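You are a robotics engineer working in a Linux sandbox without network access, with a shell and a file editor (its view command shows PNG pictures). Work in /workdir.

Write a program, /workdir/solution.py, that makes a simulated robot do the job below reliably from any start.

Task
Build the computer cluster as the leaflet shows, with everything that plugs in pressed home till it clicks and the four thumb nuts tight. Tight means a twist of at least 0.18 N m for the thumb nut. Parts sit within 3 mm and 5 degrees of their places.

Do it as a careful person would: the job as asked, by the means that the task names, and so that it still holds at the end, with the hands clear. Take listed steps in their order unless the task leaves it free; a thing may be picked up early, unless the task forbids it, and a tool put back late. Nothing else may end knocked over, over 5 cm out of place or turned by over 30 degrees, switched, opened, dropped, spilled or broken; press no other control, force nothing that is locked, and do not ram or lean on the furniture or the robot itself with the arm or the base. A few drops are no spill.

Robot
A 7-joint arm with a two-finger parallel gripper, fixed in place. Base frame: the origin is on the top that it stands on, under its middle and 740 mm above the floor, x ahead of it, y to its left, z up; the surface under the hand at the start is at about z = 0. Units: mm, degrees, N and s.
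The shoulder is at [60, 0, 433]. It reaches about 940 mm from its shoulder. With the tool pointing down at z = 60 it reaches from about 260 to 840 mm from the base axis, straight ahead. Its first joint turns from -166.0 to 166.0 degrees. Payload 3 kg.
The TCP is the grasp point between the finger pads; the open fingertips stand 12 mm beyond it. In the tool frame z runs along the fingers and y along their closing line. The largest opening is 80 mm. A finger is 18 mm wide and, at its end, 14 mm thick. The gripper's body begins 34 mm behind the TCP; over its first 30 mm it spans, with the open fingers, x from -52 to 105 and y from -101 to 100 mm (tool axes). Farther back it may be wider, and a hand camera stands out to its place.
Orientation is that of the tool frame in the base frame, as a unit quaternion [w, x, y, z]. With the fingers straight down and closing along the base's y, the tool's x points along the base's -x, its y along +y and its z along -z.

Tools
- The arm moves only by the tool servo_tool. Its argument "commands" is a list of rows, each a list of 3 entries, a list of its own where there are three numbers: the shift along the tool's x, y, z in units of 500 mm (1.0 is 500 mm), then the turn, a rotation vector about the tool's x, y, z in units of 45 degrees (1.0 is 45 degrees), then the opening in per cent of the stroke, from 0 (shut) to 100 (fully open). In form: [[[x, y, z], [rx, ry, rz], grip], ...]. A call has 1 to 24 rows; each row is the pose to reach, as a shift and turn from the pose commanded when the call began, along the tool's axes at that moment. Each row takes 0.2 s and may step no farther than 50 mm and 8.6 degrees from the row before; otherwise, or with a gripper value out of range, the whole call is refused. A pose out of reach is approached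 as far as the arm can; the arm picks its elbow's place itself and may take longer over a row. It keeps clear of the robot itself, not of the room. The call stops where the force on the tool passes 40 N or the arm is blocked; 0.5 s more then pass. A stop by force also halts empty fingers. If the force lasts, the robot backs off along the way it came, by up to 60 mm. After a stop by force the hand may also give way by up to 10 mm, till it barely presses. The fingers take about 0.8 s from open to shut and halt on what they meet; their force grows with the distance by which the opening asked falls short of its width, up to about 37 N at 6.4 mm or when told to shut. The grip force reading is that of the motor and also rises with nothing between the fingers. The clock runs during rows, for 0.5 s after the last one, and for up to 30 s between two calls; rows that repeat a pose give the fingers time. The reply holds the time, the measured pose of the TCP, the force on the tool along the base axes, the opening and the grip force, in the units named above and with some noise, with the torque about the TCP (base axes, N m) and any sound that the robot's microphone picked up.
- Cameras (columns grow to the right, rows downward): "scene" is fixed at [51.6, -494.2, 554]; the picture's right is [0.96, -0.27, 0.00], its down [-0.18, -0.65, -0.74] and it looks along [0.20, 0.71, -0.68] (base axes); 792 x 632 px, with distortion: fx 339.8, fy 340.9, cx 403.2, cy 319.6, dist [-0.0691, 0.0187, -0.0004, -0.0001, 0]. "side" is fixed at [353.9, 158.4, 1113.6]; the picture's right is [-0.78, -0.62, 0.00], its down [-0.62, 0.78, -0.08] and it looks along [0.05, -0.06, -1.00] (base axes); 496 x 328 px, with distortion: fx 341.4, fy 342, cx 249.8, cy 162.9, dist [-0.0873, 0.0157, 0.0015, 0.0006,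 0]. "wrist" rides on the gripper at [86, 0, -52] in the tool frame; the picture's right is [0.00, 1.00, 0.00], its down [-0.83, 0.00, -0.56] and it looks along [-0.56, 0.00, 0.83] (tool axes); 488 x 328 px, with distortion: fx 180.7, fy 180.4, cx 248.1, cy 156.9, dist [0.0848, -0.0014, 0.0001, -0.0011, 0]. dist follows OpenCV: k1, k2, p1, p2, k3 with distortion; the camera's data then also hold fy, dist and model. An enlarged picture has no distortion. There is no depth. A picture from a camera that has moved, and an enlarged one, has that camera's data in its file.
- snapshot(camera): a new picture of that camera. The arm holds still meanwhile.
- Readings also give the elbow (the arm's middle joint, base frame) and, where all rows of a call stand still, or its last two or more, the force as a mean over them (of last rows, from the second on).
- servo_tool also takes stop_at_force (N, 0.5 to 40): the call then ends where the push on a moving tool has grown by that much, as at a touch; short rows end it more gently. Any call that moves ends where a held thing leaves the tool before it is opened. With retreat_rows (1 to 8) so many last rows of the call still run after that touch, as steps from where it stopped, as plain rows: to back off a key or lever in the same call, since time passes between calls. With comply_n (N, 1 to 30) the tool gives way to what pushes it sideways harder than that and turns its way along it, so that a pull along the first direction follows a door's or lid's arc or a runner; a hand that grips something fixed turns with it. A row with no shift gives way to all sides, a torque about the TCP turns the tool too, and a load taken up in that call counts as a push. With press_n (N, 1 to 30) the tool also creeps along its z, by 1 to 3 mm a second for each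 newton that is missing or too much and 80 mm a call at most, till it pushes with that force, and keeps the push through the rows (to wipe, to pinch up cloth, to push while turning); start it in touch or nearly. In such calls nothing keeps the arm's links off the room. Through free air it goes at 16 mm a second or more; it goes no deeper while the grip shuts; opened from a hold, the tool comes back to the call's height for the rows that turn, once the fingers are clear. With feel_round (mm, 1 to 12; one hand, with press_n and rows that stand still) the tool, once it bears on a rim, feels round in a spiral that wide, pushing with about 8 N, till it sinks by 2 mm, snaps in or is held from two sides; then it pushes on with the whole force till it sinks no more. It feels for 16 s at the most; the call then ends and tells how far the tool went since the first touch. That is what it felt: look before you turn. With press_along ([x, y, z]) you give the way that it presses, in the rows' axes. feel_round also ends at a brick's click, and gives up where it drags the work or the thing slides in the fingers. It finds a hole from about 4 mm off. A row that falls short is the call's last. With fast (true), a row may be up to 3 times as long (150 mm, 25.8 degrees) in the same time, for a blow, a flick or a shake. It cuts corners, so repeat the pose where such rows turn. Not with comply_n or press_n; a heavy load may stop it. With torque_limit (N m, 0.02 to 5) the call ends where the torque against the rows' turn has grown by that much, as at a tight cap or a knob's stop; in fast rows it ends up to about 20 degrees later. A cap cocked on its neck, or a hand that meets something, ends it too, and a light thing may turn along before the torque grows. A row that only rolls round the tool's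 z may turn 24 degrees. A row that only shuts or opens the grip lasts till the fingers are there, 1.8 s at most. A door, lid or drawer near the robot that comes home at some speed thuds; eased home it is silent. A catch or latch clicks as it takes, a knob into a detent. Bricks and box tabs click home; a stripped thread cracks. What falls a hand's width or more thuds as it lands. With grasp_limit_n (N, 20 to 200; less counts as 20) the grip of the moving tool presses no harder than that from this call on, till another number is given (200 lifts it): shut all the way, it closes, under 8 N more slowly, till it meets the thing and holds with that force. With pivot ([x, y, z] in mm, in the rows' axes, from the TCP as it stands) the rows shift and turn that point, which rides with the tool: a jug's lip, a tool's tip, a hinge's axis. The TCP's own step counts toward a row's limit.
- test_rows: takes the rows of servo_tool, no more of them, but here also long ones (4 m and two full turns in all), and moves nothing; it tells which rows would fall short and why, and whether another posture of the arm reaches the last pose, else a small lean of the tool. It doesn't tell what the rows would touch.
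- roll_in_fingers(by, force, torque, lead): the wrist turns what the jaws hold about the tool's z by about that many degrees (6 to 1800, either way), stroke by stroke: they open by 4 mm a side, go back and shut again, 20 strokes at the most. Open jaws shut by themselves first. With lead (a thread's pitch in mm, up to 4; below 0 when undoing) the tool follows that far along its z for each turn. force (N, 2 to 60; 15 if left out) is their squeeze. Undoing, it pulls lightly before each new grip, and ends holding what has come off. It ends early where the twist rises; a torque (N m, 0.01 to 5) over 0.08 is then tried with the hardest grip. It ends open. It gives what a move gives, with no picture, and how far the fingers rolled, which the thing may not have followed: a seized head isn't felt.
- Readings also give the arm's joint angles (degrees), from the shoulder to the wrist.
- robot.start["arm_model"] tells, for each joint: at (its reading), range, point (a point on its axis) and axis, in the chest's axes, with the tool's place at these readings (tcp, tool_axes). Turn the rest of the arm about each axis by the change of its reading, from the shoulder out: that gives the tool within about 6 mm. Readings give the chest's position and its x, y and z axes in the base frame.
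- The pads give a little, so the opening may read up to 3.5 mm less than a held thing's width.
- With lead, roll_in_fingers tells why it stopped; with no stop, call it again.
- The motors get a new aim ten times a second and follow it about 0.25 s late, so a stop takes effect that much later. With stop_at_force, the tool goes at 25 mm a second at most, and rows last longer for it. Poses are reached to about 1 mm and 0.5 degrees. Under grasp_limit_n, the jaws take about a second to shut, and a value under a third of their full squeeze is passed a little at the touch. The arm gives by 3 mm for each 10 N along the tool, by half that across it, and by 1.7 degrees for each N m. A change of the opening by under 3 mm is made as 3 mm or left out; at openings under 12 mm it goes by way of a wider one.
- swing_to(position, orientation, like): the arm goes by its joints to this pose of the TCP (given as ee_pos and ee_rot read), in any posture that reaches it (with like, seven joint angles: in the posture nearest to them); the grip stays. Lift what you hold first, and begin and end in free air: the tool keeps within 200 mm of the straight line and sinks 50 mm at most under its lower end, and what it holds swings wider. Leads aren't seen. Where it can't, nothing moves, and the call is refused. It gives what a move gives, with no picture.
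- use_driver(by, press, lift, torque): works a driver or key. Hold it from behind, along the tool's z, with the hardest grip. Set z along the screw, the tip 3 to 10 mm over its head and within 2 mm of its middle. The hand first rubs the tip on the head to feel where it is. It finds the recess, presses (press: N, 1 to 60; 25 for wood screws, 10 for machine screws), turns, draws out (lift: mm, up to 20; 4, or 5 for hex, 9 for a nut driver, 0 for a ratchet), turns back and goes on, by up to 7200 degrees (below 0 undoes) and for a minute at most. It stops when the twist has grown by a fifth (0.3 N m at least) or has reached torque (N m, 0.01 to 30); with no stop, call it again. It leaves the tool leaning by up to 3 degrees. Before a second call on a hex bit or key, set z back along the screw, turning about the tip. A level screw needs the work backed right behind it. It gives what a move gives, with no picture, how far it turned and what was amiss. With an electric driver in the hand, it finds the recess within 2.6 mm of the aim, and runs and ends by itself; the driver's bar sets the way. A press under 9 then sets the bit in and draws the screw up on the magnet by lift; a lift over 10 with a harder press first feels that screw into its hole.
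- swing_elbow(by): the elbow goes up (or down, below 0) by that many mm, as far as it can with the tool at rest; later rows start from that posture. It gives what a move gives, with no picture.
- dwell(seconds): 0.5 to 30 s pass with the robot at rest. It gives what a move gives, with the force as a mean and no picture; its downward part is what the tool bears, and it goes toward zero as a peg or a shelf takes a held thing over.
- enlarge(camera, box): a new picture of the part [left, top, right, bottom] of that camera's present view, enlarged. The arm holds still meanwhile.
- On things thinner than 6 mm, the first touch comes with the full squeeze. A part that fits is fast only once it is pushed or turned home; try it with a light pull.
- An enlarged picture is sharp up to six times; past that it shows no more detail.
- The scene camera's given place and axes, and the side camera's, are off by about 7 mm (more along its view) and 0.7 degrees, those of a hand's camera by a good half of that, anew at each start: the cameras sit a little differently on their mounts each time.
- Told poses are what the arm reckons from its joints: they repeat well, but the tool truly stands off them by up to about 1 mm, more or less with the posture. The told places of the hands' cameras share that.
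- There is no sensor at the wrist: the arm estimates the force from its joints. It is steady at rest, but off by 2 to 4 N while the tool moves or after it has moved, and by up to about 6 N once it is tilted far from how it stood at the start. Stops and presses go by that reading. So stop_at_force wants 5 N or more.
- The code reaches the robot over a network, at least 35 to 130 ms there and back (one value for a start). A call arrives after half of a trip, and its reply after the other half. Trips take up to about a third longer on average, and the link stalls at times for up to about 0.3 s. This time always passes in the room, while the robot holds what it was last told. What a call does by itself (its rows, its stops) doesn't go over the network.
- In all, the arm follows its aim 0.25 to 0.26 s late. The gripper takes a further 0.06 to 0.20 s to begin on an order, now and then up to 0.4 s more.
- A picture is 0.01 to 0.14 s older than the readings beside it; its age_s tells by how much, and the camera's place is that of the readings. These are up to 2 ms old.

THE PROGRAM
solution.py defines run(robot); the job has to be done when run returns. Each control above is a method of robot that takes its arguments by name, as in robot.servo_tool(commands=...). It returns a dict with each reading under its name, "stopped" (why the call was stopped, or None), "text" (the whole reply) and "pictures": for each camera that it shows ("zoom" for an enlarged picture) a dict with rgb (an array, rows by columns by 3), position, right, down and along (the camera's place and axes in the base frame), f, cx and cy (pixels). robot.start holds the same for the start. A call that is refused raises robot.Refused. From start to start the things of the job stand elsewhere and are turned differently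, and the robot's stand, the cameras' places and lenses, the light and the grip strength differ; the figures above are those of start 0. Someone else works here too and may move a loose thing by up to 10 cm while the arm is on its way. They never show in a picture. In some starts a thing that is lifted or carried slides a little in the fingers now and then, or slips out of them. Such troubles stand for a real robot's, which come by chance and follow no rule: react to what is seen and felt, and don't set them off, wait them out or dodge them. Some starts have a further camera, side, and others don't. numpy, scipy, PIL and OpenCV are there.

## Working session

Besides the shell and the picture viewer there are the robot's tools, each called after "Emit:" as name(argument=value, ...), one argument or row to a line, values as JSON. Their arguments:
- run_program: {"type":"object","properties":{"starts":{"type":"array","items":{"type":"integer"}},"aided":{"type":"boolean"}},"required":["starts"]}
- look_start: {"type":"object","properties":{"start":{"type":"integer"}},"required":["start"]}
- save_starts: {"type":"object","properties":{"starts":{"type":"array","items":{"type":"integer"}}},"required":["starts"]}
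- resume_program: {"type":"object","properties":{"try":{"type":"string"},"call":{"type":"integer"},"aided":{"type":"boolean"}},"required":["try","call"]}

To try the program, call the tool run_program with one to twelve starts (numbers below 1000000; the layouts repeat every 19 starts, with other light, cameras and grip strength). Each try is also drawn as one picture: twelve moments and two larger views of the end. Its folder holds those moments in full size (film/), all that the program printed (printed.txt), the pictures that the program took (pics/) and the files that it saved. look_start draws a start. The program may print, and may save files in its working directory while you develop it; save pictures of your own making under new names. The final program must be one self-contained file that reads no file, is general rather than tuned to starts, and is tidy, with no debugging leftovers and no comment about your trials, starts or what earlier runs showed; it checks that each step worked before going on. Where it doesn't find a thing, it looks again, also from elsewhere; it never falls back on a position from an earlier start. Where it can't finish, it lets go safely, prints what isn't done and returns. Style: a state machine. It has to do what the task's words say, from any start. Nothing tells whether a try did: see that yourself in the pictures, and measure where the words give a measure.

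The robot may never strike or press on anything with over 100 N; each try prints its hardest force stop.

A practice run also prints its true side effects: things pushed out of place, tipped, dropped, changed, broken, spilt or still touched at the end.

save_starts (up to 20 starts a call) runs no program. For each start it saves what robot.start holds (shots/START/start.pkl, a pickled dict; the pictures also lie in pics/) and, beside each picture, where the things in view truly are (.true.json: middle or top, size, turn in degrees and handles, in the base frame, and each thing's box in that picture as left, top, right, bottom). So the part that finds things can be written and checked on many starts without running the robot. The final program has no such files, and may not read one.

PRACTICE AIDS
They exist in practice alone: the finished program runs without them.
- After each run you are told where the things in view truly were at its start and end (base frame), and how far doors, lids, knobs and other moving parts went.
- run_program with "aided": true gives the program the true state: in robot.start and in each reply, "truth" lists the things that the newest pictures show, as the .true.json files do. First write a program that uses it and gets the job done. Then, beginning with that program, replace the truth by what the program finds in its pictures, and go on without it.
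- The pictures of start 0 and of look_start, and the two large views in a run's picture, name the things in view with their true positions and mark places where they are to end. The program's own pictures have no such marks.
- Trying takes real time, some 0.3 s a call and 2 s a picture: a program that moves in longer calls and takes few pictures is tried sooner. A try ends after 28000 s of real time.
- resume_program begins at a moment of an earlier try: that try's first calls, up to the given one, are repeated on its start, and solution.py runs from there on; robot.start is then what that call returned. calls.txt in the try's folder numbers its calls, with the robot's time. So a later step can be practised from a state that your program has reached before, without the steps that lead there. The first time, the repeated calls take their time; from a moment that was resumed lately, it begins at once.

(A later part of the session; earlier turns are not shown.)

```bash
cd /workdir/dev; cat p2_vision.py
```

```text
# ----------------------------------------------------------------------------- pictures

# hue, saturation and brightness against the table's, each from and to
COLOURS = {
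    "red": ((-14, 11), (0.35, 9), (0.08, 9)), "orange": ((14, 31), (0.33, 9), (0.35, 9)),
    "brass": ((32, 66), (0.26, 0.72), (0.3, 9)), "yellow": ((42, 62), (0.48, 9), (0.1, 9)),
    "green": ((130, 172), (0.2, 9), (0.12, 9)), "blue": ((210, 238), (0.36, 9), (0.1, 9)),
    "purple": ((256, 297), (0.28, 9), (0.1, 9)), "black": (None, (-1, 9), (-1, 0.3)),
    "dark": (None, (-1, 0.36), (-1, 0.56)), "steel": ((190, 260), (0.04, 0.3), (0.4, 1.2)),
    "pale": (None, (-1, 0.22), (0.45, 9)),
}
LOOKS_LIKE = {"yellow": ("brass",), "brass": ("yellow", "orange"), "grille": ("black", "print"), "dark": ("black",),
              "black": ("print",)}


def within(value, bounds, soft):
    return np.clip(np.minimum(value - bounds[0], bounds[1] - value) / soft + 0.5, 0, 1)


class View:
    """An enlarged picture of the wrist camera, with the hand as it stood."""

    def __init__(self, picture, mount, tool, opening):
        self.rgb, self.f = picture["rgb"], picture["f"]
        self.centre = np.array([picture["cx"], picture["cy"]]) - 0.5
        self.size = np.array(self.rgb.shape[1::-1])
        axes = np.array([picture[k] for k in ("right", "down", "along")]).T
        self.told = pose(picture["position"], Rotation.from_matrix(axes).as_matrix())
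        self.tool, self.opening, self.hand = tool, opening, hand_at(round(opening, 1))
        self.aim(mount)
        self.white, self.known, self.hidden, self.maps = None, [], None, {}

    def aim(self, mount):
        """Takes account of how the camera truly sits on its mount."""
        self.camera = self.told @ mount
        self.eye, self.axes = self.camera[:3, 3], self.camera[:3, :3]

    def prepare(self, white, hidden):
        """Sets the table's colour, and the test for which places the room's fixtures hide."""
        self.white, self.hidden, self.maps = white, hidden, {}

    def discount(self, known):
        """Sets the things whose colours are not to count for any other."""
        self.known, self.maps = known, {key: found for key, found in self.maps.items() if key[0] in ("edges", "clear") and key[1]}

    def project(self, points):
        c = (points - self.eye) @ self.axes
        return c[..., :2] / np.maximum(c[..., 2:], 1) * self.f + self.centre

    def inside(self, pixels, margin=2):
        return ((pixels >= margin) & (pixels <= self.size - 1 - margin)).all(-1)

    def shows(self, point, radius):
        return self.inside(self.project(point), -radius * self.scale(point))

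    def ground(self, pixels, z):
        """Where the rays through these pixels meet the level z."""
        ray = np.insert((pixels - self.centre) / self.f, 2, 1, axis=-1) @ self.axes.T
        return self.eye + ray * ((z - self.eye[2]) / np.minimum(ray[..., 2:], -1e-3))

    def scale(self, point):
        """Pixels to the mm at a point."""
        return self.f / max((point - self.eye) @ self.axes[:, 2], 20)

    def outline(self, shapes, grow):
        """A mask of convex shapes, each given by its corners."""
        mask = np.zeros(self.rgb.shape[:2], np.uint8)
        for corners in shapes:
            if ((corners - self.eye) @ self.axes[:, 2]).min() > 10:
                cv2.fillConvexPoly(mask, cv2.convexHull(self.project(corners).round().astype(np.int32)), 1)
        return cv2.dilate(mask, np.ones((2 * int(grow) + 1,) * 2, np.uint8))

    def layer(self, name, level=0):
        """A map of the picture, halved level times: its tone, its edges' directions, what is in the clear, or a colour."""
        if (name, level) not in self.maps:
            if name == "tone":
                found = cv2.GaussianBlur(np.log(self.reduced(level) + 40), (0, 0), 0.7 if level == 0 else 0.3)
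            elif name == "edges":
                found = self.edge_layer(level) * self.layer("clear", level)[..., None]
            elif name == "due":
                found = 0.5 + 0.5 * self.layer("clear", level)
            elif level > 1:
                found = cv2.pyrDown(self.layer(name, level - 1))
            elif name == "clear":
                found = self.clear_layer(level)
            else:
                found = self.colour_layer(name, level) * self.layer("clear", level)
            self.maps[name, level] = found
        return self.maps[name, level]

    def reduced(self, level):
        rgb = self.rgb
        for _ in range(level):
            rgb = cv2.pyrDown(rgb)
        return np.float32(rgb)

    def clear_layer(self, level):
        rows, columns = (spread(0, end, 10) for end in self.size[::-1])
        hidden = self.hidden(self.ground(lattice(rows, columns)[:, ::-1], 10), self.eye).reshape(len(rows), -1)
        hidden = cv2.resize(np.float32(cv2.dilate(np.uint8(hidden), None)), tuple(self.size))
        fingers = [carry(self.tool, finger.corners) for finger in self.hand.fingers]
        return ((1 - hidden) * (1 - self.outline(fingers, 2 + self.scale(self.tool[:3, 3]))))[::level + 1, ::level + 1].copy()

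    def edge_layer(self, level):
        tone = self.layer("tone", level)
        del self.maps["tone", level]
        x, y = (cv2.Sobel(tone, -1, *order, scale=1 / 8) for order in ((1, 0), (0, 1)))
        even, odd = (cv2.transform(product, np.ones((1, 3))) for product in (x * x - y * y, 2 * x * y))
        strength = cv2.magnitude(even, odd) + (0.025 * 1.3 ** level) ** 2
        return cv2.GaussianBlur(cv2.merge([even / strength, odd / strength]), (0, 0), 0.8)

    def colour_layer(self, name, level):
        if name == "grille":
            return np.maximum(self.layer("black", level), self.layer("print", level))
        scale = self.scale(self.ground(self.size / 2, 10))
        shapes = [carry(thing.at, solid.corners) for thing in self.known if self.shows(thing.middle, thing.model.radius)
                  for solid in thing.model.solids
                  if solid.colour == name or name in LOOKS_LIKE.get(solid.colour, ()) and solid.half[2] > 1.5]
        free = 1 - self.outline(shapes, 1 + scale)[::level + 1, ::level + 1] if shapes else 1
        rgb = self.reduced(0 if name == "print" else level)
        balanced = cv2.transform(rgb, np.c_[np.diag(1 / self.white), 2 / self.white])
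        hue, saturation, brightness = cv2.split(cv2.cvtColor(balanced, cv2.COLOR_RGB2HSV))
        if name == "print":
            paper = cv2.morphologyEx(brightness, cv2.MORPH_CLOSE, np.ones((2 * int(scale + 1) + 1,) * 2, np.uint8))
            ink = within(1 - brightness / paper, (0.14, 9), 0.1) * (paper > 0.5) * (saturation < 0.25)
            ink = cv2.GaussianBlur(cv2.pyrDown(ink) if level else ink, (0, 0), 2 * scale / (level + 1))
            return within(ink, (0.17, 9), 0.2) * free
        hues, saturations, brightnesses = COLOURS[name]
        found = within(saturation, saturations, 0.4 * saturations[0] if hues else 0.1) * within(brightness, brightnesses, 0.1)
        return found * free * (within(hue - 360 * np.float32(hue > 330), hues, 5) if hues else 1)


def table_colour(views):
    pixels = np.vstack([view.rgb[::8, ::8].reshape(-1, 3) for view in views]).astype(float)
    brightness = pixels.sum(1)
    lo, hi = np.percentile(brightness, [55, 85])
    return np.median(pixels[(brightness >= lo) & (brightness <= hi)], axis=0)


def sample(image, pixels):
    return cv2.remap(image, pixels.astype(np.float32), None, cv2.INTER_LINEAR, borderMode=cv2.BORDER_REPLICATE)


class Edges:
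    """A model's edges in one view, each with the steps in tone that cross its normal."""

    def __init__(self, model, at, view, reach, covers):
        points, tangents, seen, lifted = model.edges_from(carry(inverse(at), view.eye))
        points, lifted = carry(at, points), carry(at, lifted)
        seen &= view.inside(view.project(points), 3)
        for cover, place in [(view.hand, view.tool), *((other.model, other.at) for other in covers)]:
            back = inverse(place)
            seen[seen] = ~cover.hides(carry(back, lifted[seen]), carry(back, view.eye))
        self.view, self.index, self.count = view, np.flatnonzero(seen), int(seen.sum())
        self.local = carry(inverse(at), points[seen])
        if not self.count:
            return
        self.pixels = view.project(points[seen])
        along = unit(view.project(points[seen] + tangents[seen] @ at[:3, :3].T) - self.pixels)
        self.normals = along[:, ::-1] * [-1, 1]
        span = int(np.ceil(reach)) + 2
        line = self.pixels[:, None] + np.arange(-span, span + 1)[:, None] * self.normals[:, None]
        profile = sum(sample(view.layer("tone"), line + s * along[:, None]) for s in (-2, 0, 2)) / 3
        step = np.linalg.norm(profile[:, 2:] - profile[:, :-2], axis=2) / 2
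        before, here, after = step[:, :-2], step[:, 1:-1], step[:, 2:]
        bend = np.minimum(before - 2 * here + after, -1e-6)
        self.offsets = np.arange(2 - span, span - 1) + np.clip((before - after) / (2 * bend), -0.5, 0.5)
        self.strength = np.where((here >= before) & (here > after), here ** 2 / (here ** 2 + 0.02 ** 2), 0)
        self.strength *= (here / step.max(1, keepdims=True).clip(1e-6)) ** 0.3

    def misses(self, at, width):
        """For each point the way to the likeliest step (pixels), and how much that step counts."""
        now = ((self.view.project(carry(at, self.local)) - self.pixels) * self.normals).sum(1)
        way = self.offsets - now[:, None]
        worth = self.strength * np.exp(-0.5 * (way / width) ** 2)
        best = np.arange(self.count), worth.argmax(1)
        return way[best], worth[best]

    def slopes(self, at, frame):
        """How the points move along their normals with a small twist in the given frame."""
        view, points = self.view, carry(at, self.local)
        c = (points - view.eye) @ view.axes
        push = np.c_[self.normals, -(self.normals * c[:, :2]).sum(1) / c[:, 2]] * (view.f / c[:, 2:])
        push = push @ view.axes.T @ frame[:3, :3]
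        return np.c_[push, np.cross(carry(inverse(frame), points), push) * np.radians(1)]


FREE = (30, 30, 30, 30, 30, 30)
LEVEL = (30, 30, 0.02, 0.01, 0.01, 30)


def fit(model, at, views, doubt=FREE, reach=3.0, covers=(), frame=None):
    """Moves a model till its edges lie on the pictures' edges.

    doubt holds how far the pose may be off along and about the axes of frame (the model's own if not given),
    reach how many mm the edges are looked for; covers are things that may hide some. Gives the pose and the share of the edges that were met.
    """
    hinge = shift(*model.middle) if frame is None else inverse(at) @ frame
    start, stiffness, support = at @ hinge, 1 / np.square(doubt), 0.0
    for part in (1.0, 0.45, 0.2):
        widths = [max(reach * part * view.scale(at[:3, 3]), 1.6) / 2 for view in views]
        found = [(Edges(model, at, view, 2.5 * width, covers), width) for view, width in zip(views, widths)]
        found = [(edges, width) for edges, width in found if edges.count > 3]
        if not found:
            return at, 0.0
        for _ in range(4):
            normal, pull = np.diag(stiffness), -stiffness * twist(inverse(start) @ at @ hinge)
            for edges, width in found:
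                way, worth = edges.misses(at, width)
                slopes = edges.slopes(at, at @ hinge)
                weighted = slopes.T * (worth / width ** 2 * min(1, 40 / edges.count))
                normal, pull = normal + weighted @ slopes, pull + weighted @ way
            at = at @ hinge @ untwist(np.linalg.solve(normal, pull)) @ inverse(hinge)
        support = np.concatenate([edges.misses(at, 1.0)[1] for edges, _ in found]).mean()
    return at, float(support)


def likeness(model, poses, views, grain, samples=60):
    """How well the model, in each of many like poses, explains the pictures; grain is the mm that don't matter.

    With fewer than ten samples only the colours count.
    """
    outline, due = np.zeros((2, len(poses)))
    met, weights = np.zeros((2, len(model.colours), len(poses)))
    middles = carry(poses, [model.middle])[:, 0]
    for view in views:
        rows = np.flatnonzero(view.inside(view.project(middles), -model.radius * view.scale(view.ground(view.size / 2, 10))))
        if not len(rows):
            continue
        middle = middles[rows].mean(0)
        level = int(np.clip(np.round(np.log2(grain * view.scale(middle) / 1.6)), 0, 5))
        sight = unit(view.eye - middle) @ poses[rows[0], :3, :3]
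        rims, ends, patches = model.look_from(tuple(np.round(sight * 4)), samples)
        lens = np.array([[view.f, 0, view.centre[0]], [0, view.f, view.centre[1]], [0, 0, 2 ** level]]) @ inverse(view.camera)[:3]
        lens = np.float32(lens @ poses[rows]).transpose(1, 0, 2).reshape(-1, 4)

        def project(points):
            x, y, z = (lens @ points).reshape(3, len(rows), -1)
            z = 1 / np.maximum(z, 1)
            return x * z, y * z

        def read(name, x, y):
            return cv2.remap(view.layer(name, level), x, y, cv2.INTER_LINEAR)

        x, y = project(rims)
        share = read("due", x, y).mean(1)
        due[rows] += share
        for name, points, weight in patches:
            met[model.colours.index(name), rows] += weight * read(name, *project(points)).mean(1)
            weights[model.colours.index(name), rows] += weight * share
        if samples >= 10:
            found = read("edges", x, y)
            x, y = np.subtract(project(ends), (x, y))
            outline[rows] += ((found[..., 0] * (y * y - x * x) - found[..., 1] * (2 * x * y)) / (x * x + y * y + 1e-6)).mean(1)
    shares = np.clip(met / (weights + 1e-3), 0, 1)
    colour = np.exp((weights * np.log(shares + 0.05)).sum(0) / (weights.sum(0) + 1e-3)) - 0.05
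    colour = colour.clip(0) * np.minimum(weights.sum(0) / 0.9, 1)
    return np.sqrt(colour * outline.clip(0) / np.maximum(due, 0.9)) if samples >= 10 else colour


def polish(model, at, views, scatter, grain, cost=lambda poses: 0, axes=AXES):
    """Improves a pose by rounds of random trials; scatter holds the mm and degrees of the first, in the given axes."""
    random, scatter = np.random.default_rng(0), np.array(scatter, float)
    for _ in range(6):
        trials = random.normal(size=(160, 6)) * scatter * np.minimum(np.arange(160), 1)[:, None]
        poses = nudged(at, model.middle, trials, axes)
        scores = likeness(model, poses, views, grain) - cost(poses)
        best = trials[np.argsort(-scores)[:14]]
        at = nudged(at, model.middle, best[:6].mean(0, keepdims=True), axes)[0]
        scatter, grain = 0.35 * scatter + 0.65 * best.std(0), grain * 0.85
    return at


def nudged(at, middle, twists, axes):
    """Many poses: at, shifted along some axes and turned about them through its point middle."""
    poses = np.tile(at, (len(twists), 1, 1))
    poses[:, :3, :3] = Rotation.from_rotvec(twists[:, 3:] @ axes.T, degrees=True).as_matrix() @ at[:3, :3]
    poses[:, :3, 3] = carry(at, middle) + twists[:, :3] @ axes.T - poses[:, :3, :3] @ middle
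    return poses


class Imprint:
    """How a thing in the hand looks: points on it, evenly spread in a picture, and the edges that show at them."""

    def __init__(self, model, at, view, covers=()):
        points = np.vstack([solid.skin_samples(model.step / 7, rim=True) for solid in model.solids if solid.hard])
        points = np.random.default_rng(0).permutation(points[view.inside(view.project(carry(at, points[:, :3])), 4)])[:30000]
        points = carry(at, points[:, :3] + 0.3 * points[:, 3:])
        for cover, place in [(model, at), (view.hand, view.tool), *((other.model, other.at) for other in covers)]:
            points = points[~cover.hides(carry(inverse(place), points), carry(inverse(place), view.eye))]
        self.marks = {}
        for level, cell in ((1, 3), (3, 8)):
            even = points[np.sort(np.unique(view.project(points) // cell, axis=0, return_index=True)[1])[:1000 * 4 // (level + 1)]]
            self.marks[level] = carry(inverse(at), even), self.edges(even[None], view, level)[0]

    def edges(self, points, view, level):
        found = sample(view.layer("edges", level), view.project(points) / 2 ** level).reshape(len(points), -1)
        return unit(found)

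    def find(self, at, view):
        """The pose to which the thing has slid between the pads, and how well that and its old pose match."""
        def tried(start, reach, count, level):
            ticks, (points, edges) = np.linspace(-reach, reach, count), self.marks[level]
            poses = nudged(start, middle, lattice(ticks, [0], ticks, [0], 2 * ticks, [0]), view.tool[:3, :3])
            ways = np.linalg.norm(carry(poses, points[:50]) - carry(at, points[:50]), axis=2).mean(1)
            scores = self.edges(carry(poses, points), view, level) @ edges
            best = np.argmax(scores - 0.03 * np.sqrt(ways))
            return poses[best], scores[best]

        middle, found = carry(inverse(at), view.tool[:3, 3]), []
        for start in (at, tried(at, 12, 15, 3)[0]):
            for reach in (1.5, 0.6, 0.2):
                start, score = tried(start, reach, 7, 1)
            found.append((start, score))
        return *max(found, key=lambda pair: pair[1]), tried(at, 0.15, 3, 1)[1]
```

```bash
cd /workdir/dev; cat p1_models.py
```

```text
# ----------------------------------------------------------------------------- models

class Solid:
    """A box, or an upright cylinder within that box. One without thickness is a mark on a face."""

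    def __init__(self, x, y, z, colour=None, round=False, hard=True, edges=True, corner=1.0, bevel=0.0):
        lo, hi = np.array([r if np.ndim(r) else (r, r) for r in (x, y, z)], float).T
        self.lo, self.hi, self.middle, self.half = lo, hi, (lo + hi) / 2, (hi - lo) / 2
        self.mark = self.half.min() == 0
        self.colour, self.round, self.corner, self.edges, self.bevel = colour, round, corner + bevel, edges, bevel
        self.hard, self.corners = hard and not self.mark, lattice(*zip(lo, hi))

    def edge_samples(self, step):
        """Rows of point, tangent, the normals of both faces, a cylinder's radius for its outline, and the bevel."""
        rows = []
        if self.round:
            radius = self.half[0]
            for a in spread(0, 2 * np.pi, min(step / radius, 0.6)):
                out = np.array([np.cos(a), np.sin(a), 0])
                for end in ([1] if self.mark else [-1, 1]):
                    point = self.middle + radius * out + end * self.half[2] * EZ
                    rows.append(np.r_[point, np.cross(EZ, out), end * EZ, EZ if self.mark else out, 0, self.bevel])
            if not self.mark:
                for z, side in lattice(spread(self.lo[2] + 1, self.hi[2] - 1, step), [-radius, radius]):
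                    rows.append(np.r_[self.middle[:2], z, EZ, 0 * EZ, 0 * EZ, side, 0])
            return rows
        for k in range(3):
            if self.half[k] < self.corner + 0.7:
                continue
            i, j = (k + 1) % 3, (k + 2) % 3
            for a, b in itertools.product(*([-1, 1] if self.half[n] else [1] for n in (i, j))):
                normals = (a * AXES[i], b * AXES[j])
                if self.mark:
                    normals = (AXES[np.argmin(self.half)],) * 2
                for s in spread(self.corner - self.half[k], self.half[k] - self.corner, step):
                    point = self.middle + a * self.half[i] * AXES[i] + b * self.half[j] * AXES[j] + s * AXES[k]
                    rows.append(np.r_[point, AXES[k], normals[0], normals[1], 0, self.bevel])
        return rows

    def skin_samples(self, step, rim=False):
        """Rows of point and normal all over the surface; with rim, out to the very edges."""
        def ticks(k, step=step):
            if rim:
                return np.linspace(self.lo[k], self.hi[k], int(np.ceil(2 * self.half[k] / step)) + 1)
            return spread(self.lo[k], self.hi[k], min(step, max(self.half[k], 2.5)))

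        faces = []
        for k, side in itertools.product(range(3), (-1, 1)):
            if (self.mark and (self.half[k] or side < 0)) or (self.round and k < 2):
                continue
            points = lattice(*([self.middle[k] + side * self.half[k]] if n == k else ticks(n) for n in range(3)))
            if self.round:
                points = points[np.linalg.norm((points - self.middle)[:, :2], axis=1) < self.half[0]]
            faces.append(np.c_[points, np.tile(side * AXES[k], (len(points), 1))])
        if self.round and not self.mark:
            a, z = lattice(spread(0, 2 * np.pi, min(step / self.half[0], 0.8)), ticks(2)).T
            out = np.c_[np.cos(a), np.sin(a), 0 * a]
            faces.append(np.c_[self.middle[:2] + self.half[0] * out[:, :2], z, out])
        return np.vstack(faces)


def about(middle, size):
    return middle - size / 2, middle + size / 2


def cylinder(x, y, diameter, z, colour=None, **more):
    return Solid(about(x, diameter), about(y, diameter), z, colour, round=True, **more)


def slotted(x, y, block, slot, z, colour, inside=None):
    """A socket or a tray's holder: a block with the mouth of a slot on its top."""
    return [Solid(about(x, block[0]), about(y, block[1]), z, colour),
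            Solid(about(x, slot[0]), about(y, slot[1]), z[1], inside)]


class Model:
    """The shape and the colours of one kind of thing."""

    def __init__(self, solids, step):
        self.solids, self.step = solids, step
        hard = [s for s in solids if s.hard]
        self.middles, self.halves = np.array([s.middle for s in hard]), np.array([s.half for s in hard])
        self.rounds = np.array([s.round for s in hard])
        self.lo, self.hi = (self.middles - self.halves).min(0), (self.middles + self.halves).max(0)
        self.middle, self.radius = (self.lo + self.hi) / 2, np.linalg.norm(self.hi - self.lo) / 2
        self.corners = lattice(*zip(self.lo, self.hi))
        self.colours = sorted({s.colour for s in solids if s.colour})

    def distance(self, points):
        """Signed distance of points, given in the model's frame, from its surface."""
        d = np.abs(points[..., None, :] - self.middles)
        d[..., self.rounds, :2] = np.linalg.norm(d[..., self.rounds, :2], axis=-1, keepdims=True) * [1, 0]
        d -= self.halves
        return (np.linalg.norm(np.maximum(d, 0), axis=-1) + np.minimum(d.max(-1), 0)).min(-1)

    def hides(self, points, eye):
        """Which points lie behind the model as seen from eye; all in the model's frame."""
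        ray = eye - points
        slope = 1 / np.where(np.abs(ray) < 1e-6, 1e-6, ray)[:, None]
        start = points[:, None] - self.middles
        a, b = (-self.halves - start) * slope, (self.halves - start) * slope
        near, far = np.minimum(a, b).max(-1), np.maximum(a, b).min(-1)
        if self.rounds.any():
            s, r = start[:, self.rounds, :2], ray[:, None, :2]
            rr = (r * r).sum(-1) + 1e-9
            mid = -(s * r).sum(-1) / rr
            room = mid ** 2 - ((s * s).sum(-1) - self.halves[self.rounds, 0] ** 2) / rr
            half = np.sqrt(np.abs(room)) * np.sign(room)
            near[:, self.rounds] = np.maximum(near[:, self.rounds], mid - half)
            far[:, self.rounds] = np.minimum(far[:, self.rounds], mid + half)
        return ((np.maximum(near, 0) < far) & (near < 1)).any(1)

    @cached_property
    def edges(self):
        rows = np.array([row for s in self.solids if s.edges for row in s.edge_samples(self.step)])
        return rows[(rows[:, 12] != 0) | (self.distance(rows[:, :3] + 0.1 * (rows[:, 6:9] + rows[:, 9:12])) > 0)]

    def edges_from(self, eye):
        """Points and tangents of the edges, which of them an eye sees, and the points lifted off the surface."""
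        points, tangents, one, two, radius, bevel = np.split(self.edges, [3, 6, 9, 12, 13], axis=1)
        sight = unit(eye - points)
        side, first, second = unit(np.cross(tangents, sight)), (one * sight).sum(1), (two * sight).sum(1)
        lifted = points + side * radius + 0.1 * (one + two + side * np.sign(radius))
        crest = np.where((first * second < 0)[:, None], side * (side * (one + two)).sum(1, keepdims=True), one + two)
        points = points + side * radius + bevel * (unit(crest) - one - two)
        facing = (np.maximum(first, second) > 0.12) | (radius[:, 0] != 0)
        facing &= np.abs((tangents * sight).sum(1)) < 0.97
        facing[facing] = ~self.hides(lifted[facing], eye)
        return points, tangents, facing, lifted

    @cached_property
    def skin(self):
        """Points, normals and colours on the faces that show a known colour."""
        rows, colours = [], []
        for k, solid in enumerate(self.solids):
            if solid.colour:
                own = solid.skin_samples(self.step * 1.4)
                own = own[self.distance(own[:, :3] + 0.1 * own[:, 3:]) > 0]
                for mark in self.solids[k + 1:]:
                    if mark.mark:
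                        own = own[(np.abs(own[:, :3] - mark.middle) > mark.half + 0.5).any(1)]
                rows.append(own)
                colours += [solid.colour] * len(own)
        rows = np.vstack(rows)
        return rows[:, :3], rows[:, 3:], np.array(colours)

    @lru_cache(maxsize=None)
    def look_from(self, direction, most):
        """What shows from a direction: short pieces of edges as starts and ends, and patches as colour, points and weight."""
        def thinned(points, count):
            points = points[np.random.default_rng(0).permutation(len(points))[:int(count) + 2]]
            return np.float32(np.c_[points, np.ones(len(points))].T)

        eye = self.middle + unit(direction) * (300 + 2 * self.radius)
        rims, tangents, shown, _ = self.edges_from(eye)
        points, normals, colours = self.skin
        seen = (normals * unit(eye - points)).sum(1) > 0.25
        seen[seen] = ~self.hides((points + 0.1 * normals)[seen], eye)
        names, counts = np.unique(colours[seen], return_counts=True)
        weights = np.minimum(counts, 12) * np.where(names == "pale", 0.4, 1.0) * counts ** 0.25
        patches = [(name, thinned(points[seen & (colours == name)], 0.6 * most * weight), weight)
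                   for name, weight in zip(names, weights / max(weights.sum(), 1))]
        most *= 2 if self.radius > 100 else 1
        return thinned(rims[shown], most), thinned((rims + tangents)[shown], most), patches

    @cached_property
    def shell(self):
        """Points all over the surface, for clearances."""
        points = np.vstack([s.skin_samples(np.clip(s.half.max() / 4, 3.5, 14), rim=True)[:, :3]
                            for s in self.solids if s.hard])
        return points[self.distance(points) > -0.3].astype(np.float32)


CARD_COLOURS = ("red", "yellow", "blue", "purple")
STUDS = lattice([-101.0, 101.0], [-51.0, 51.0])
BOARD_SEAT, STUD_TOP, BOARD_TOP, SOCKET_TOP, HOLDER_TOP, DECK_TOP = 16.0, 90.0, 1.6, 11.6, 14.0, 3.0
CARD_SOCKETS = {colour: (-72.0 + 40 * k, 22.0) for k, colour in enumerate(CARD_COLOURS)}
DRIVE_SOCKETS = [(x, -36.0) for x, _ in CARD_SOCKETS.values()]
POWER_SOCKET, FUSE_SOCKET = (83.0, 14.0), (83.0, -26.0)
CARD_HOLDERS = [(x, 26.2) for x in (-72.0, -24.0, 24.0, 72.0)]
DRIVE_HOLDERS = [(x, -38.0) for x, _ in CARD_HOLDERS]
POWER_HOLDER, FUSE_HOLDER = (94.0, 24.0), (94.0, -30.0)


def card_model(colour):
    """Like all plug-in parts it stands along z with its tab below z = 0. Its fins face +x."""
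    fins = [Solid(12.2, about(y, 1.9), (0, 35.8), colour) for y in (-10.6, 0, 10.6)]
    return Model([Solid((0.75, 12.2), (-22.1, 22.1), (0, 35.8), colour), Solid((-0.75, 0.75), (-28, 28), (0, 42), colour),
                  Solid((-0.75, 0.75), (-22.3, 22.3), (-7, 0), "brass"),
                  Solid((-3.7, -0.75), (-18, 18), (4, 36), edges=False)] + fins, 5)


def board_model():
    top = (BOARD_TOP, SOCKET_TOP)
    solids = [Solid((-111, 111), (-61, 61), (0, BOARD_TOP), "green", corner=5)]
    solids += [cylinder(x, y, 6.6, BOARD_TOP) for x, y in STUDS]
    for colour, (x, y) in CARD_SOCKETS.items():
        solids += slotted(x, y, (13.2, 54), (3.8, 46.5), top, colour)
    for x, y in DRIVE_SOCKETS:
        solids += slotted(x, y, (10.8, 30), (5.3, 22.4), top, "black")
    solids += slotted(*POWER_SOCKET, (14.2, 36.2), (5.5, 27.5), top, "pale")
    return Model(solids + slotted(*FUSE_SOCKET, (10.2, 24.2), (3.5, 17.7), top, "orange"), 8)


def card_tray_model():
    solids = [Solid((-98.3, 98.3), (-61, 61), (1.5, 3.5), "dark", corner=6)]
    for card, drive in zip(CARD_HOLDERS, DRIVE_HOLDERS):
        solids += slotted(*card, (30, 62), (3.1, 46.8), (3.5, HOLDER_TOP), "dark")
        solids += slotted(*drive, (20, 36), (4.2, 21.7), (3.5, HOLDER_TOP), "dark")
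    return Model(solids, 8)


def power_tray_model():
    solids = [Solid((-116.3, 116.3), (-55.2, 55.2), (1.5, 3.5), "dark", corner=6)]
    solids += slotted(*POWER_HOLDER, (26, 44), (5.4, 27.8), (3.5, HOLDER_TOP), "dark")
    solids += slotted(*FUSE_HOLDER, (14, 26), (2.2, 18), (3.5, HOLDER_TOP), "dark")
    return Model(solids + [cylinder(x, 28, 5.6, (3.5, 17.5)) for x in (-94, -48, -2, 44)], 6)


def base_model():
    solids = [Solid((-117.6, 117.6), (-67.8, 67.8), (0.5, 9.5), "steel", corner=8)]
    for x, y in STUDS:
        solids += [cylinder(x, y, 12.7, (9.5, BOARD_SEAT)), cylinder(x, y, 5.4, (BOARD_SEAT, 76)),
                   cylinder(x, y, 6, (76, 87.7)), cylinder(x, y, 3.5, (87.7, STUD_TOP))]
    return Model(solids, 6)


def deck_model():
    solids = [Solid((-7, 7), (-32, 32), (DECK_TOP, 23), "black", corner=4),
              Solid((-111, 111), (-61, 61), (0, DECK_TOP), "pale", corner=6)]
    solids += [Solid(about(x, 50), (-25, 25), (DECK_TOP, 13), "grille", corner=4) for x in (-54.5, 54.5)]
    return Model(solids + [cylinder(x, y, 6.6, DECK_TOP) for x, y in STUDS], 8)


def leaflet_model():
    """An A3 sheet; y runs up from the middle of its lower edge."""
    cells = [Solid((x, x + 101), (93, 268), 0, corner=3) for x in (-202, -101, 0, 101)]
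    drawings = [Solid(about(x, 46), about(y, 16), 0, "green", edges=False) for x, y in ((-48, 222), (52, 208), (153, 208))]
    prop = [Solid((-190, 190), (0.65 * depth, 297 - 1.55 * depth), (-depth, -2), edges=False) for depth in (40, 80, 120)]
    return Model([Solid((-210, 210), (0, 297), (-2, 0)), *prop, Solid((-202, 202), (8, 181), 0), *cells, *drawings,
                  Solid((39, 158), (13, 84), 0), *(cylinder(x, y, 10, 0, "brass") for x, y in lattice([47, 150], [20, 77]))], 12)


MODELS = {
    **{colour: card_model(colour) for colour in CARD_COLOURS},
    "drive": Model([Solid((-5.1, 5.1), (-14.65, 14.65), (0, 36.1), "pale", bevel=0.9),
                    Solid((-1.3, 1.3), (-10.3, 10.3), (-6, 0), "black", bevel=0.4), Solid(5.1, (-12.2, 12.2), (12.1, 28.2)),
                    Solid(5.1, (-10, 10), (14.5, 25.5), "print", edges=False)], 3.5),
    "power": Model([Solid((-10, 10), (-19, 19), (0, 26.5), "pale", bevel=1.2),
                    *(Solid((-1.6, 1.6), y, (-5.7, 0), "black", bevel=0.3) for y in ((-13.4, 3.8), (6.6, 13.4))),
                    Solid((-5, 5), (4, 14), 26.5, "green"), Solid(10, (-12, 12), (7, 19), "print", edges=False)], 3.5),
    "fuse": Model([Solid((-3.4, 3.4), (-9.2, 9.2), (0, 13), "orange"), Solid((-0.5, 0.5), (-8.2, 8.2), (-6, 0), "pale")], 2),
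    "spacer": Model([cylinder(0, 0, 15, (0, 60), "black")], 3),
    "nut": Model([cylinder(0, 0, 25.4, (5, 16), "brass"), cylinder(0, 0, 14, (0, 5), edges=False),
                  cylinder(0, 0, 6.4, 16)], 4),
    "board": board_model(), "deck": deck_model(), "base": base_model(),
    "card tray": card_tray_model(), "power tray": power_tray_model(), "leaflet": leaflet_model(),
    "stand": Model([Solid((-180, 147), (-127, 217), (68, 100)), Solid((-200, -180), (-127, 217), (100, 900))], 12),
}
```

```bash
cd /workdir/dev; cat p4_body.py p5_room.py
```

```text
# ----------------------------------------------------------------------------- the robot's body

class Hull:
    """A convex piece of the hand."""

    def __init__(self, corners):
        self.corners = np.array(corners, float)
        planes = np.unique(ConvexHull(self.corners).equations.round(4), axis=0)
        self.normals, self.offsets = planes[:, :3].T, planes[:, 3]

    def distance(self, points):
        return (self.normals.T @ points.reshape(-1, 3).T + self.offsets[:, None]).max(0).reshape(points.shape[:-1])

    def hides(self, points, eye, margin):
        start = points @ self.normals + self.offsets - margin
        fall = start - (eye @ self.normals + self.offsets - margin)
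        cross = start / np.where(np.abs(fall) < 1e-6, 1e-6, fall)
        return np.where(fall > 0, cross, 0).max(-1).clip(0) < np.where(fall > 0, 1, cross).min(-1).clip(None, 1)


def prism(outline, half_width):
    """A piece of the hand from its outline in the tool's x and z."""
    return Hull([(x, y, z) for x, z in outline for y in (-half_width, half_width)])


FINGERTIP, PALM, STROKE = 12.0, -34.0, 80.0
HOME = np.array([0, -20, 0, 135, 0, 65, 0.0])
HAND_BODY = [prism([(-18, -33), (18, -33), (-25, -44), (25, -44), (-33, -104), (33, -104)], 103),
             prism([(-54, -44), (-20, -44), (-54, -104), (-20, -104)], 19),
             prism([(72, -59), (94, -46), (113, -70), (92, -85)], 17),
             prism([(20, -68), (20, -90), (90, -62), (90, -85)], 17)]


class Hand:
    """The hand in the tool's frame, at one opening."""

    def __init__(self, opening):
        outline = [(9, 0, FINGERTIP), (9, 13.5, FINGERTIP), (9, 13.5, -5.5), (10.5, 0, PALM), (10.5, 25, -23), (10.5, 25, PALM)]
        self.fingers = [Hull([(end * x, side * (opening / 2 + y), z) for x, y, z in outline for end in (-1, 1)])
                        for side in (-1, 1)]
        self.pieces = self.fingers + HAND_BODY
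        self.corners = np.vstack([piece.corners for piece in self.pieces])

    def distance(self, points):
        return np.min([piece.distance(points) for piece in self.pieces], axis=0)

    def hides(self, points, eye, margin=0.8):
        return np.any([piece.hides(points, eye, margin) for piece in self.fingers + HAND_BODY[:1]], axis=0)


@lru_cache(maxsize=None)
def hand_at(opening):
    return Hand(opening)


class Chain:
    """The arm's kinematics. Its methods take many postures at once."""

    # link, joint whose point it is measured from with the arm stretched, offset, radius
    BALLS = [(0, 1, (-15, 0, -300), 100), (0, 1, (0, 0, -190), 72), (0, 1, (0, 0, -100), 82), (0, 1, (0, 0, 0), 110),
             (2, 3, (0, -45, 0), 66), (2, 3, (0, 45, 0), 66), (3, 3, (-82, 0, 90), 64), (4, 4, (0, 0, -200), 60),
             (4, 4, (0, 65, -110), 55), (4, 4, (0, 70, 0), 64), (5, 4, (0, 0, 0), 57), (5, 4, (-88, 0, -10), 55),
             (6, 4, (-88, 0, 70), 50), (6, 4, (-40, 0, 80), 42)]
    TRUNK = 4

    def __init__(self, start):
        model = start["arm_model"]
        chest = pose(start["chest position"], np.array(start["chest axes"]).T)
        self.lo, self.hi = np.array(model["range"]).T
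        self.points, self.axes = carry(chest, model["point"]), unit(np.array(model["axis"]) @ chest[:3, :3].T)
        back = self.links(-np.array([model["at"]]))[0]
        self.points = np.array([carry(t, point) for t, point in zip(back, self.points)])
        self.axes = np.einsum("jab,jb->ja", back[:, :3, :3], self.axes)
        self.tip = back[-1] @ chest @ pose(model["tcp"], Rotation.from_matrix(np.array(model["tool_axes"]).T).as_matrix())
        self.shoulder = self.points[1]
        self.ball_links = [link for link, *_ in self.BALLS]
        self.ball_places = np.array([np.r_[self.points[joint] + offset, 1] for _, joint, offset, _ in self.BALLS])
        self.radii = np.array([radius for *_, radius in self.BALLS], float)
        self.trunk = self.ball_places[:self.TRUNK, :3]

    def links(self, q):
        cross = np.cross(AXES, self.axes[:, None])
        a = np.radians(q)[..., None, None]
        spin = AXES + np.sin(a) * cross + (1 - np.cos(a)) * (cross @ cross)
        links = np.zeros(q.shape + (4, 4))
        links[..., :3, :3], links[..., 3, 3] = spin, 1
        links[..., :3, 3] = self.points - np.einsum("njab,jb->nja", spin, self.points)
        for k in range(1, 7):
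            links[:, k] = links[:, k - 1] @ links[:, k]
        return links

    def tool(self, q):
        return self.links(np.atleast_2d(q))[:, -1].reshape(np.shape(q)[:-1] + (4, 4)) @ self.tip

    def balls(self, q):
        return np.einsum("nkab,kb->nka", self.links(q)[:, self.ball_links], self.ball_places)[..., :3]

    def margin(self, q):
        """Degrees left to the nearest stop."""
        return np.minimum(q - self.lo, self.hi - q).min(-1)

    def eased(self, q):
        """The postures, drawn back from the stops."""
        return np.clip(q, self.lo + 4, self.hi - 4)

    def strain(self, q):
        """How awkward a posture is, and the slope of that."""
        low, high = np.exp((self.lo - q) / 10), np.exp((q - self.hi) / 10)
        aside = np.array([0, 0, 1, 0, 0.2, 0, 0]) / 150 ** 2
        return (low + high + aside * q ** 2).sum(-1), (high - low) / 10 + 2 * aside * q

    def solve(self, goals, q, steps, ease=0.0):
        """Moves postures to their goals, the shortest way as the servo does, or with ease away from the stops.

        Gives the postures and which of them got there.
        """
        for step in range(steps + 1):
            links = self.links(q)
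            tool = links[:, -1] @ self.tip
            swivel = Rotation.from_matrix(goals[..., :3, :3] @ tool[:, :3, :3].transpose(0, 2, 1)).as_rotvec()
            error = np.c_[goals[..., :3, 3] - tool[:, :3, 3], 300 * swivel]
            if step == steps:
                return q, np.linalg.norm(error, axis=1) < 1.5
            axes = np.einsum("njab,jb->nja", links[..., :3, :3], self.axes)
            points = np.einsum("njab,jb->nja", links[..., :3, :3], self.points) + links[..., :3, 3]
            slope = np.concatenate([np.cross(axes, tool[:, None, :3, 3] - points), 300 * axes], 2) * np.radians(1)
            drift = np.clip(-ease * self.strain(q)[1], -6, 6) * (step < steps - 4)
            gram = slope.transpose(0, 2, 1) @ slope + 0.01 * np.eye(6)
            rest = error - np.einsum("nj,nja->na", drift, slope)
            change = drift + (slope @ np.linalg.solve(gram, rest[..., None]))[..., 0]
            change *= np.minimum(1, 25 / np.abs(change).max(1, keepdims=True).clip(1e-9))
            q = np.clip(q + change, self.lo, self.hi)

    def legs(self, a, b):
        """Postures that split a swing into parts in which the tool stays near the straight line."""
        places = self.tool(np.linspace(a, b, 9))[:, :3, 3]
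        stray = np.linalg.norm(places - np.linspace(places[0], places[-1], 9), axis=1).max()
        if stray > 100 or places[:, 2].min() < min(places[0, 2], places[-1, 2]) - 30 or np.abs(a - b)[:6].max() > 80:
            return self.legs(a, (a + b) / 2) + self.legs((a + b) / 2, b)
        return [b] if np.abs(a - b).max() > 0.05 else []

    def postures(self, goals, near):
        """Several tries at a posture for each goal: an array goals x tries x 7, and which are good."""
        goals = np.array(goals)
        seeds = np.array([near] + [(0, 25, side * 40 * flip, 140, side * (20 + 120 * flip), 25 - 40 * flip, 0)
                                   for side in (-1, 1) for flip in (0, 1)], float)
        q = np.tile(seeds, (len(goals), 1, 1))
        q[:, 1:, 0] = heading((goals[:, :3, 3] - self.shoulder).T)[:, None] - 0.6 * seeds[1:, 2]
        goals, q = np.repeat(goals, len(seeds), 0), q.reshape(-1, 7)
        for _ in range(3):
            own = self.tool(q)[:, :3, :3].transpose(0, 2, 1) @ goals[:, :3, :3]
            roll = np.degrees(np.arctan2(own[:, 1, 0] - own[:, 0, 1], own[:, 0, 0] + own[:, 1, 1]))
            middle = (self.lo[6] + self.hi[6]) / 2
            q[:, 6] = np.clip((q[:, 6] + roll - middle + 180) % 360 - 180 + middle, self.lo[6], self.hi[6])
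            q, there = self.solve(goals, q, 10, ease=200)
        return q.reshape(-1, len(seeds), 7), (there & (self.margin(q) > 3)).reshape(-1, len(seeds))


# ----------------------------------------------------------------------------- room to move

FAR = 30.0
COLUMN = 100.0  # the robot keeps its hand this far from its first axis
TABLE, WALL = (1250.0, 750.0), 230.0  # the leaflet stands in the table's middle, this far from the wall
DOWN = pose(axes=np.diag([-1.0, 1.0, -1.0]))


def pointing(place, yaw, tilt=0.0):
    """A pose of the tool, fingers down, whose camera looks towards yaw; tilt raises its gaze."""
    return moved(turn(EZ, yaw) @ DOWN @ turn(EY, -tilt), place)


class Room:
    """The things round the robot, and the room that they leave it."""

    def __init__(self, chain):
        self.chain, self.things, self.refused = chain, [Thing("stand", UPRIGHT)], np.zeros((0, 7))

    def of(self, *kinds):
        return [thing for thing in self.things if thing.kind in kinds]

    def but(self, *skipped):
        return [thing for thing in self.things if thing not in skipped]

    def near(self, thing, gap):
        """The other things that come within some gap of a thing."""
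        return [other for other in self.but(thing) if other.distance(carry(thing.at, thing.model.shell[::5])).min() < gap]

    def uppermost(self, host):
        """The last plate that was built onto a host, or the host itself."""
        plates = [plate for kind in ("deck", "board") for plate in self.of(kind) if plate.site and plate.root is host.root]
        return (plates + [host])[0]

    def shift(self, thing, at):
        """Gives a thing a new pose; what it carries or is built into goes along."""
        change = at @ inverse(thing.at)
        for other in self.things:
            if other is thing or other.root is thing.root and not (thing.site and thing.loose):
                other.at = change @ other.at

    @property
    def table(self):
        """The table's frame: from the middle of the leaflet's lower edge, y towards the wall."""
        at = self.of("leaflet")[0].at
        return flat(*at[:2, 3], 0, heading(at[:, 0]))

    def on_table(self, points):
        return carry(inverse(self.table), points) if self.of("leaflet") else 0 * points

    def wall_gap(self, points):
        return WALL - self.on_table(points)[..., 1]

    def places(self, step, margin=0):
        """Places all over the part of the table that the arm can reach."""
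        places = lattice(np.arange(-50, 1000, step), np.arange(-900, 900, step), [0.0])
        x, y, _ = self.on_table(places).T
        reach = np.linalg.norm((places - self.chain.shoulder)[:, :2], axis=1)
        inside = np.minimum(TABLE[0] / 2 - np.abs(x), TABLE[1] / 2 - np.abs(y - WALL + TABLE[1] / 2))
        return places[(inside > margin) & (reach < 900) & (reach > 90)]

    def hand_gaps(self, tools, opening, things, far=FAR):
        """How near the hand comes in each pose to each thing that is not far; None stands for the wall and the robot."""
        hand, backs = hand_at(round(opening, 1)), inverse(tools)
        corners = carry(tools, hand.corners)
        balls = hand.distance(carry(backs, np.vstack([self.chain.trunk] + [thing.middle for thing in things]))).T
        trunk = balls[:Chain.TRUNK] - self.chain.radii[:Chain.TRUNK, None]
        column = np.linalg.norm((corners - self.chain.shoulder)[..., :2], axis=-1) - COLUMN
        gaps = {None: np.minimum(np.minimum(self.wall_gap(corners), column).min(1), trunk.min(0)).clip(None, FAR)}
        lo, hi = corners.min(1) - far, corners.max(1) + far
        for thing, distances in zip(things, balls[Chain.TRUNK:]):
            rows = distances < thing.model.radius + far
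            if rows.any():
                points = carry(thing.at, thing.model.shell)
                rows &= ((points.max(0) > lo) & (points.min(0) < hi)).all(1)
            if rows.any():
                points = points[((points > lo[rows].min(0)) & (points < hi[rows].max(0))).all(1)]
                gaps[thing] = np.full(len(tools), FAR)
                gaps[thing][rows] = np.minimum(hand.distance(carry(backs[rows], points)).min(1, initial=FAR),
                                               thing.distance(corners[rows]).min(1))
        return gaps

    def load_gaps(self, model, poses, things, far=FAR):
        """The same for a thing in the hand."""
        points = carry(poses, model.shell[::1 + len(model.shell) // 400])
        lo, hi = points.min(1) - far, points.max(1) + far
        gaps = {None: self.wall_gap(points).min(1).clip(None, FAR)}
        for thing in things:
            rows = ((thing.corners.max(0) > lo) & (thing.corners.min(0) < hi)).all(1)
            if rows.any():
                gaps[thing] = np.full(len(poses), FAR)
                gaps[thing][rows] = thing.distance(points[rows]).min(1).clip(None, FAR)
        return gaps

    def arm_gap(self, q):
        """How near the arm's links come to anything, in each posture."""
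        balls, radii = self.chain.balls(q)[:, Chain.TRUNK:], self.chain.radii[Chain.TRUNK:]
        gap = np.minimum(balls[..., 2], self.wall_gap(balls))
        for thing in self.of("stand", "leaflet", "base"):
            gap = np.minimum(gap, thing.distance(balls))
        trunk = np.linalg.norm(balls[:, 3:, None] - self.chain.trunk, axis=-1) - self.chain.radii[:Chain.TRUNK]
        gap[:, 3:] = np.minimum(gap[:, 3:], trunk.min(-1))
        return (gap - radii).min(1)

    def allowed(self, q):
        """Which postures are unlike those that the robot has refused."""
        return (np.abs(q[:, None] - self.refused).max(-1) > 6).all(-1)

    def air(self, tools, opening, load):
        """The room all round the hand and its load (a thing and the tool's pose in its frame), in each pose."""
        things = self.but(load and load[0])
        gaps = [*self.hand_gaps(tools, opening, things).values(), lowest(tools, hand_at(round(opening, 1)).corners)]
        if load:
            model, poses = load[0].model, tools @ inverse(load[1])
            gaps += [*self.load_gaps(model, poses, things).values(), lowest(poses, model.corners)]
        return np.min(gaps, axis=0)

    def swing_is_free(self, a, b, opening, load):
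        """Whether the arm can go straight by its joints from one posture to another."""
        q = np.linspace(a, b, 9)
        corners = carry(self.chain.tool(q), hand_at(STROKE).corners)
        length = np.linalg.norm(np.diff(corners, axis=0), axis=2).max(1).sum()
        q = np.linspace(a, b, 3 + int(length / 25))
        air = np.minimum(self.air(self.chain.tool(q), opening, load), self.arm_gap(q) + 10)
        way = np.linspace(0, length, len(q))
        return (air >= np.minimum(np.minimum(air[0] + 0.1 * way, air[-1] + 0.1 * way[::-1]) - 4, 25)).all()

    def refuges(self, q):
        """Postures like this one, ever farther out in the free air."""
        tool = self.chain.tool(q)
        out = unit((tool[:3, 3] - self.chain.shoulder) * [1, 1, 0])
        goals = [moved(tool, 35 * EZ), moved(tool, 80 * EZ), moved(tool, 70 * out)]
        goals += [self.midway(tool, z) for z in (tool[2, 3] + 10, 200, 340)]
        return [*self.bent(q, goals), *self.chain.eased([q - [0, 22, 0, 0, 0, 0, 0], np.r_[heading(out), HOME[1:6], q[6]]])]

    def midway(self, tool, height):
        """The tool's pose, moved to some height and to a handy distance from the robot."""
        out = (tool[:3, 3] - self.chain.shoulder) * [1, 1, 0]
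        return moved(tool, unit(out) * np.clip(np.linalg.norm(out), 380, 560) - out + (height - tool[2, 3]) * EZ)

    def bent(self, q, goals):
        return self.chain.eased(self.chain.solve(np.array(goals), np.tile(q, (len(goals), 1)), 15)[0])

    def route(self, a, b, opening, load):
        """The postures by way of which the arm gets from a to b, or None. A load is kept low."""
        @lru_cache(maxsize=None)
        def free(i, k):
            return self.swing_is_free(stops[i], stops[k], opening, load)

        low = self.chain.tool(np.array([a, b]))[:, 2, 3].min()
        between = [stop for q in np.linspace(a, b, 5)[1:-1]
                   for stop in self.bent(q, [self.midway(self.chain.tool(q), low + rise) for rise in (10, 60)])]
        stops = np.array(self.refuges(a) + between + self.refuges(b))
        stops = np.array([a, *stops[self.allowed(stops)], b])
        heights = lowest(self.chain.tool(stops) @ inverse(load[1]), load[0].model.corners).clip(0) if load else 0 * stops[:, 0]
        lengths = np.linalg.norm((stops[:, None] - stops) * [1, 1, 1, 1, 0.5, 0.5, 0.2], axis=-1)
        lengths = 20 + lengths * (1 + ((heights[:, None] + heights) / 140) ** 2)
        while True:
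            onward, way = dijkstra(lengths, indices=len(stops) - 1, return_predecessors=True)[1], [0]
            while onward[way[-1]] >= 0:
                way.append(onward[way[-1]])
            edges = list(zip(way, way[1:]))
            blocked = next((edge for edge in edges if not free(*edge)), None)
            if not blocked:
                return [q for i, k in edges for q in self.chain.legs(stops[i], stops[k])] if edges else None
            lengths[blocked] = lengths[blocked[::-1]] = 0

    def follow(self, paths, near):
        """For each path of the tool the best posture at its start from which the arm follows it, and its cost."""
        paths = np.array(paths)
        starts, good = self.chain.postures(paths[:, 0], near)
        shape, q, good = good.shape, starts.reshape(-1, 7), good.ravel()
        cost = self.chain.strain(q)[0] + np.abs(q - near).max(1) / 200
        good &= self.allowed(q)
        for k in range(paths.shape[1]):
            q, there = self.chain.solve(np.repeat(paths[:, k], shape[1], 0), q, 4)
            good &= there & (self.chain.margin(q) > 3) & (self.arm_gap(q) > 5)
        cost = np.where(good, cost + self.chain.strain(q)[0], np.inf).reshape(shape)
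        return starts[np.arange(len(paths)), cost.argmin(1)], cost.min(1)

    def over(self, thing):
        """The loose things that lie on a thing."""
        back, found = inverse(thing.at), []
        for other in self.but(thing):
            if other.loose and thing.distance(other.middle) < other.model.radius + 20:
                points = carry(other.at, other.model.shell)
                points = points[thing.distance(points) > 1]
                above = [thing.model.hides(carry(back, points + aside), carry(back, thing.middle - 1e5 * EZ))
                         for aside in 1.5 * lattice([-1, 1], [-1, 1], [0])]
                found += [other] * int(np.all(above, axis=0).sum() > 2)
        return found

    def hidden(self, points, eye, things=()):
        """Which points the leaflet, the stand, the robot's trunk or some more things hide from an eye."""
        sight = unit(eye - points)[:, None]
        way = self.chain.trunk - points[:, None]
        behind = (np.linalg.norm(np.cross(way, sight), axis=-1) < self.chain.radii[:Chain.TRUNK]) & ((way * sight).sum(-1) > 0)
        behind = behind.any(1)
        for thing in [*self.of("stand", "leaflet"), *things]:
            back = inverse(thing.at)
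            behind |= thing.model.hides(carry(back, points), carry(back, eye))
        return behind
```

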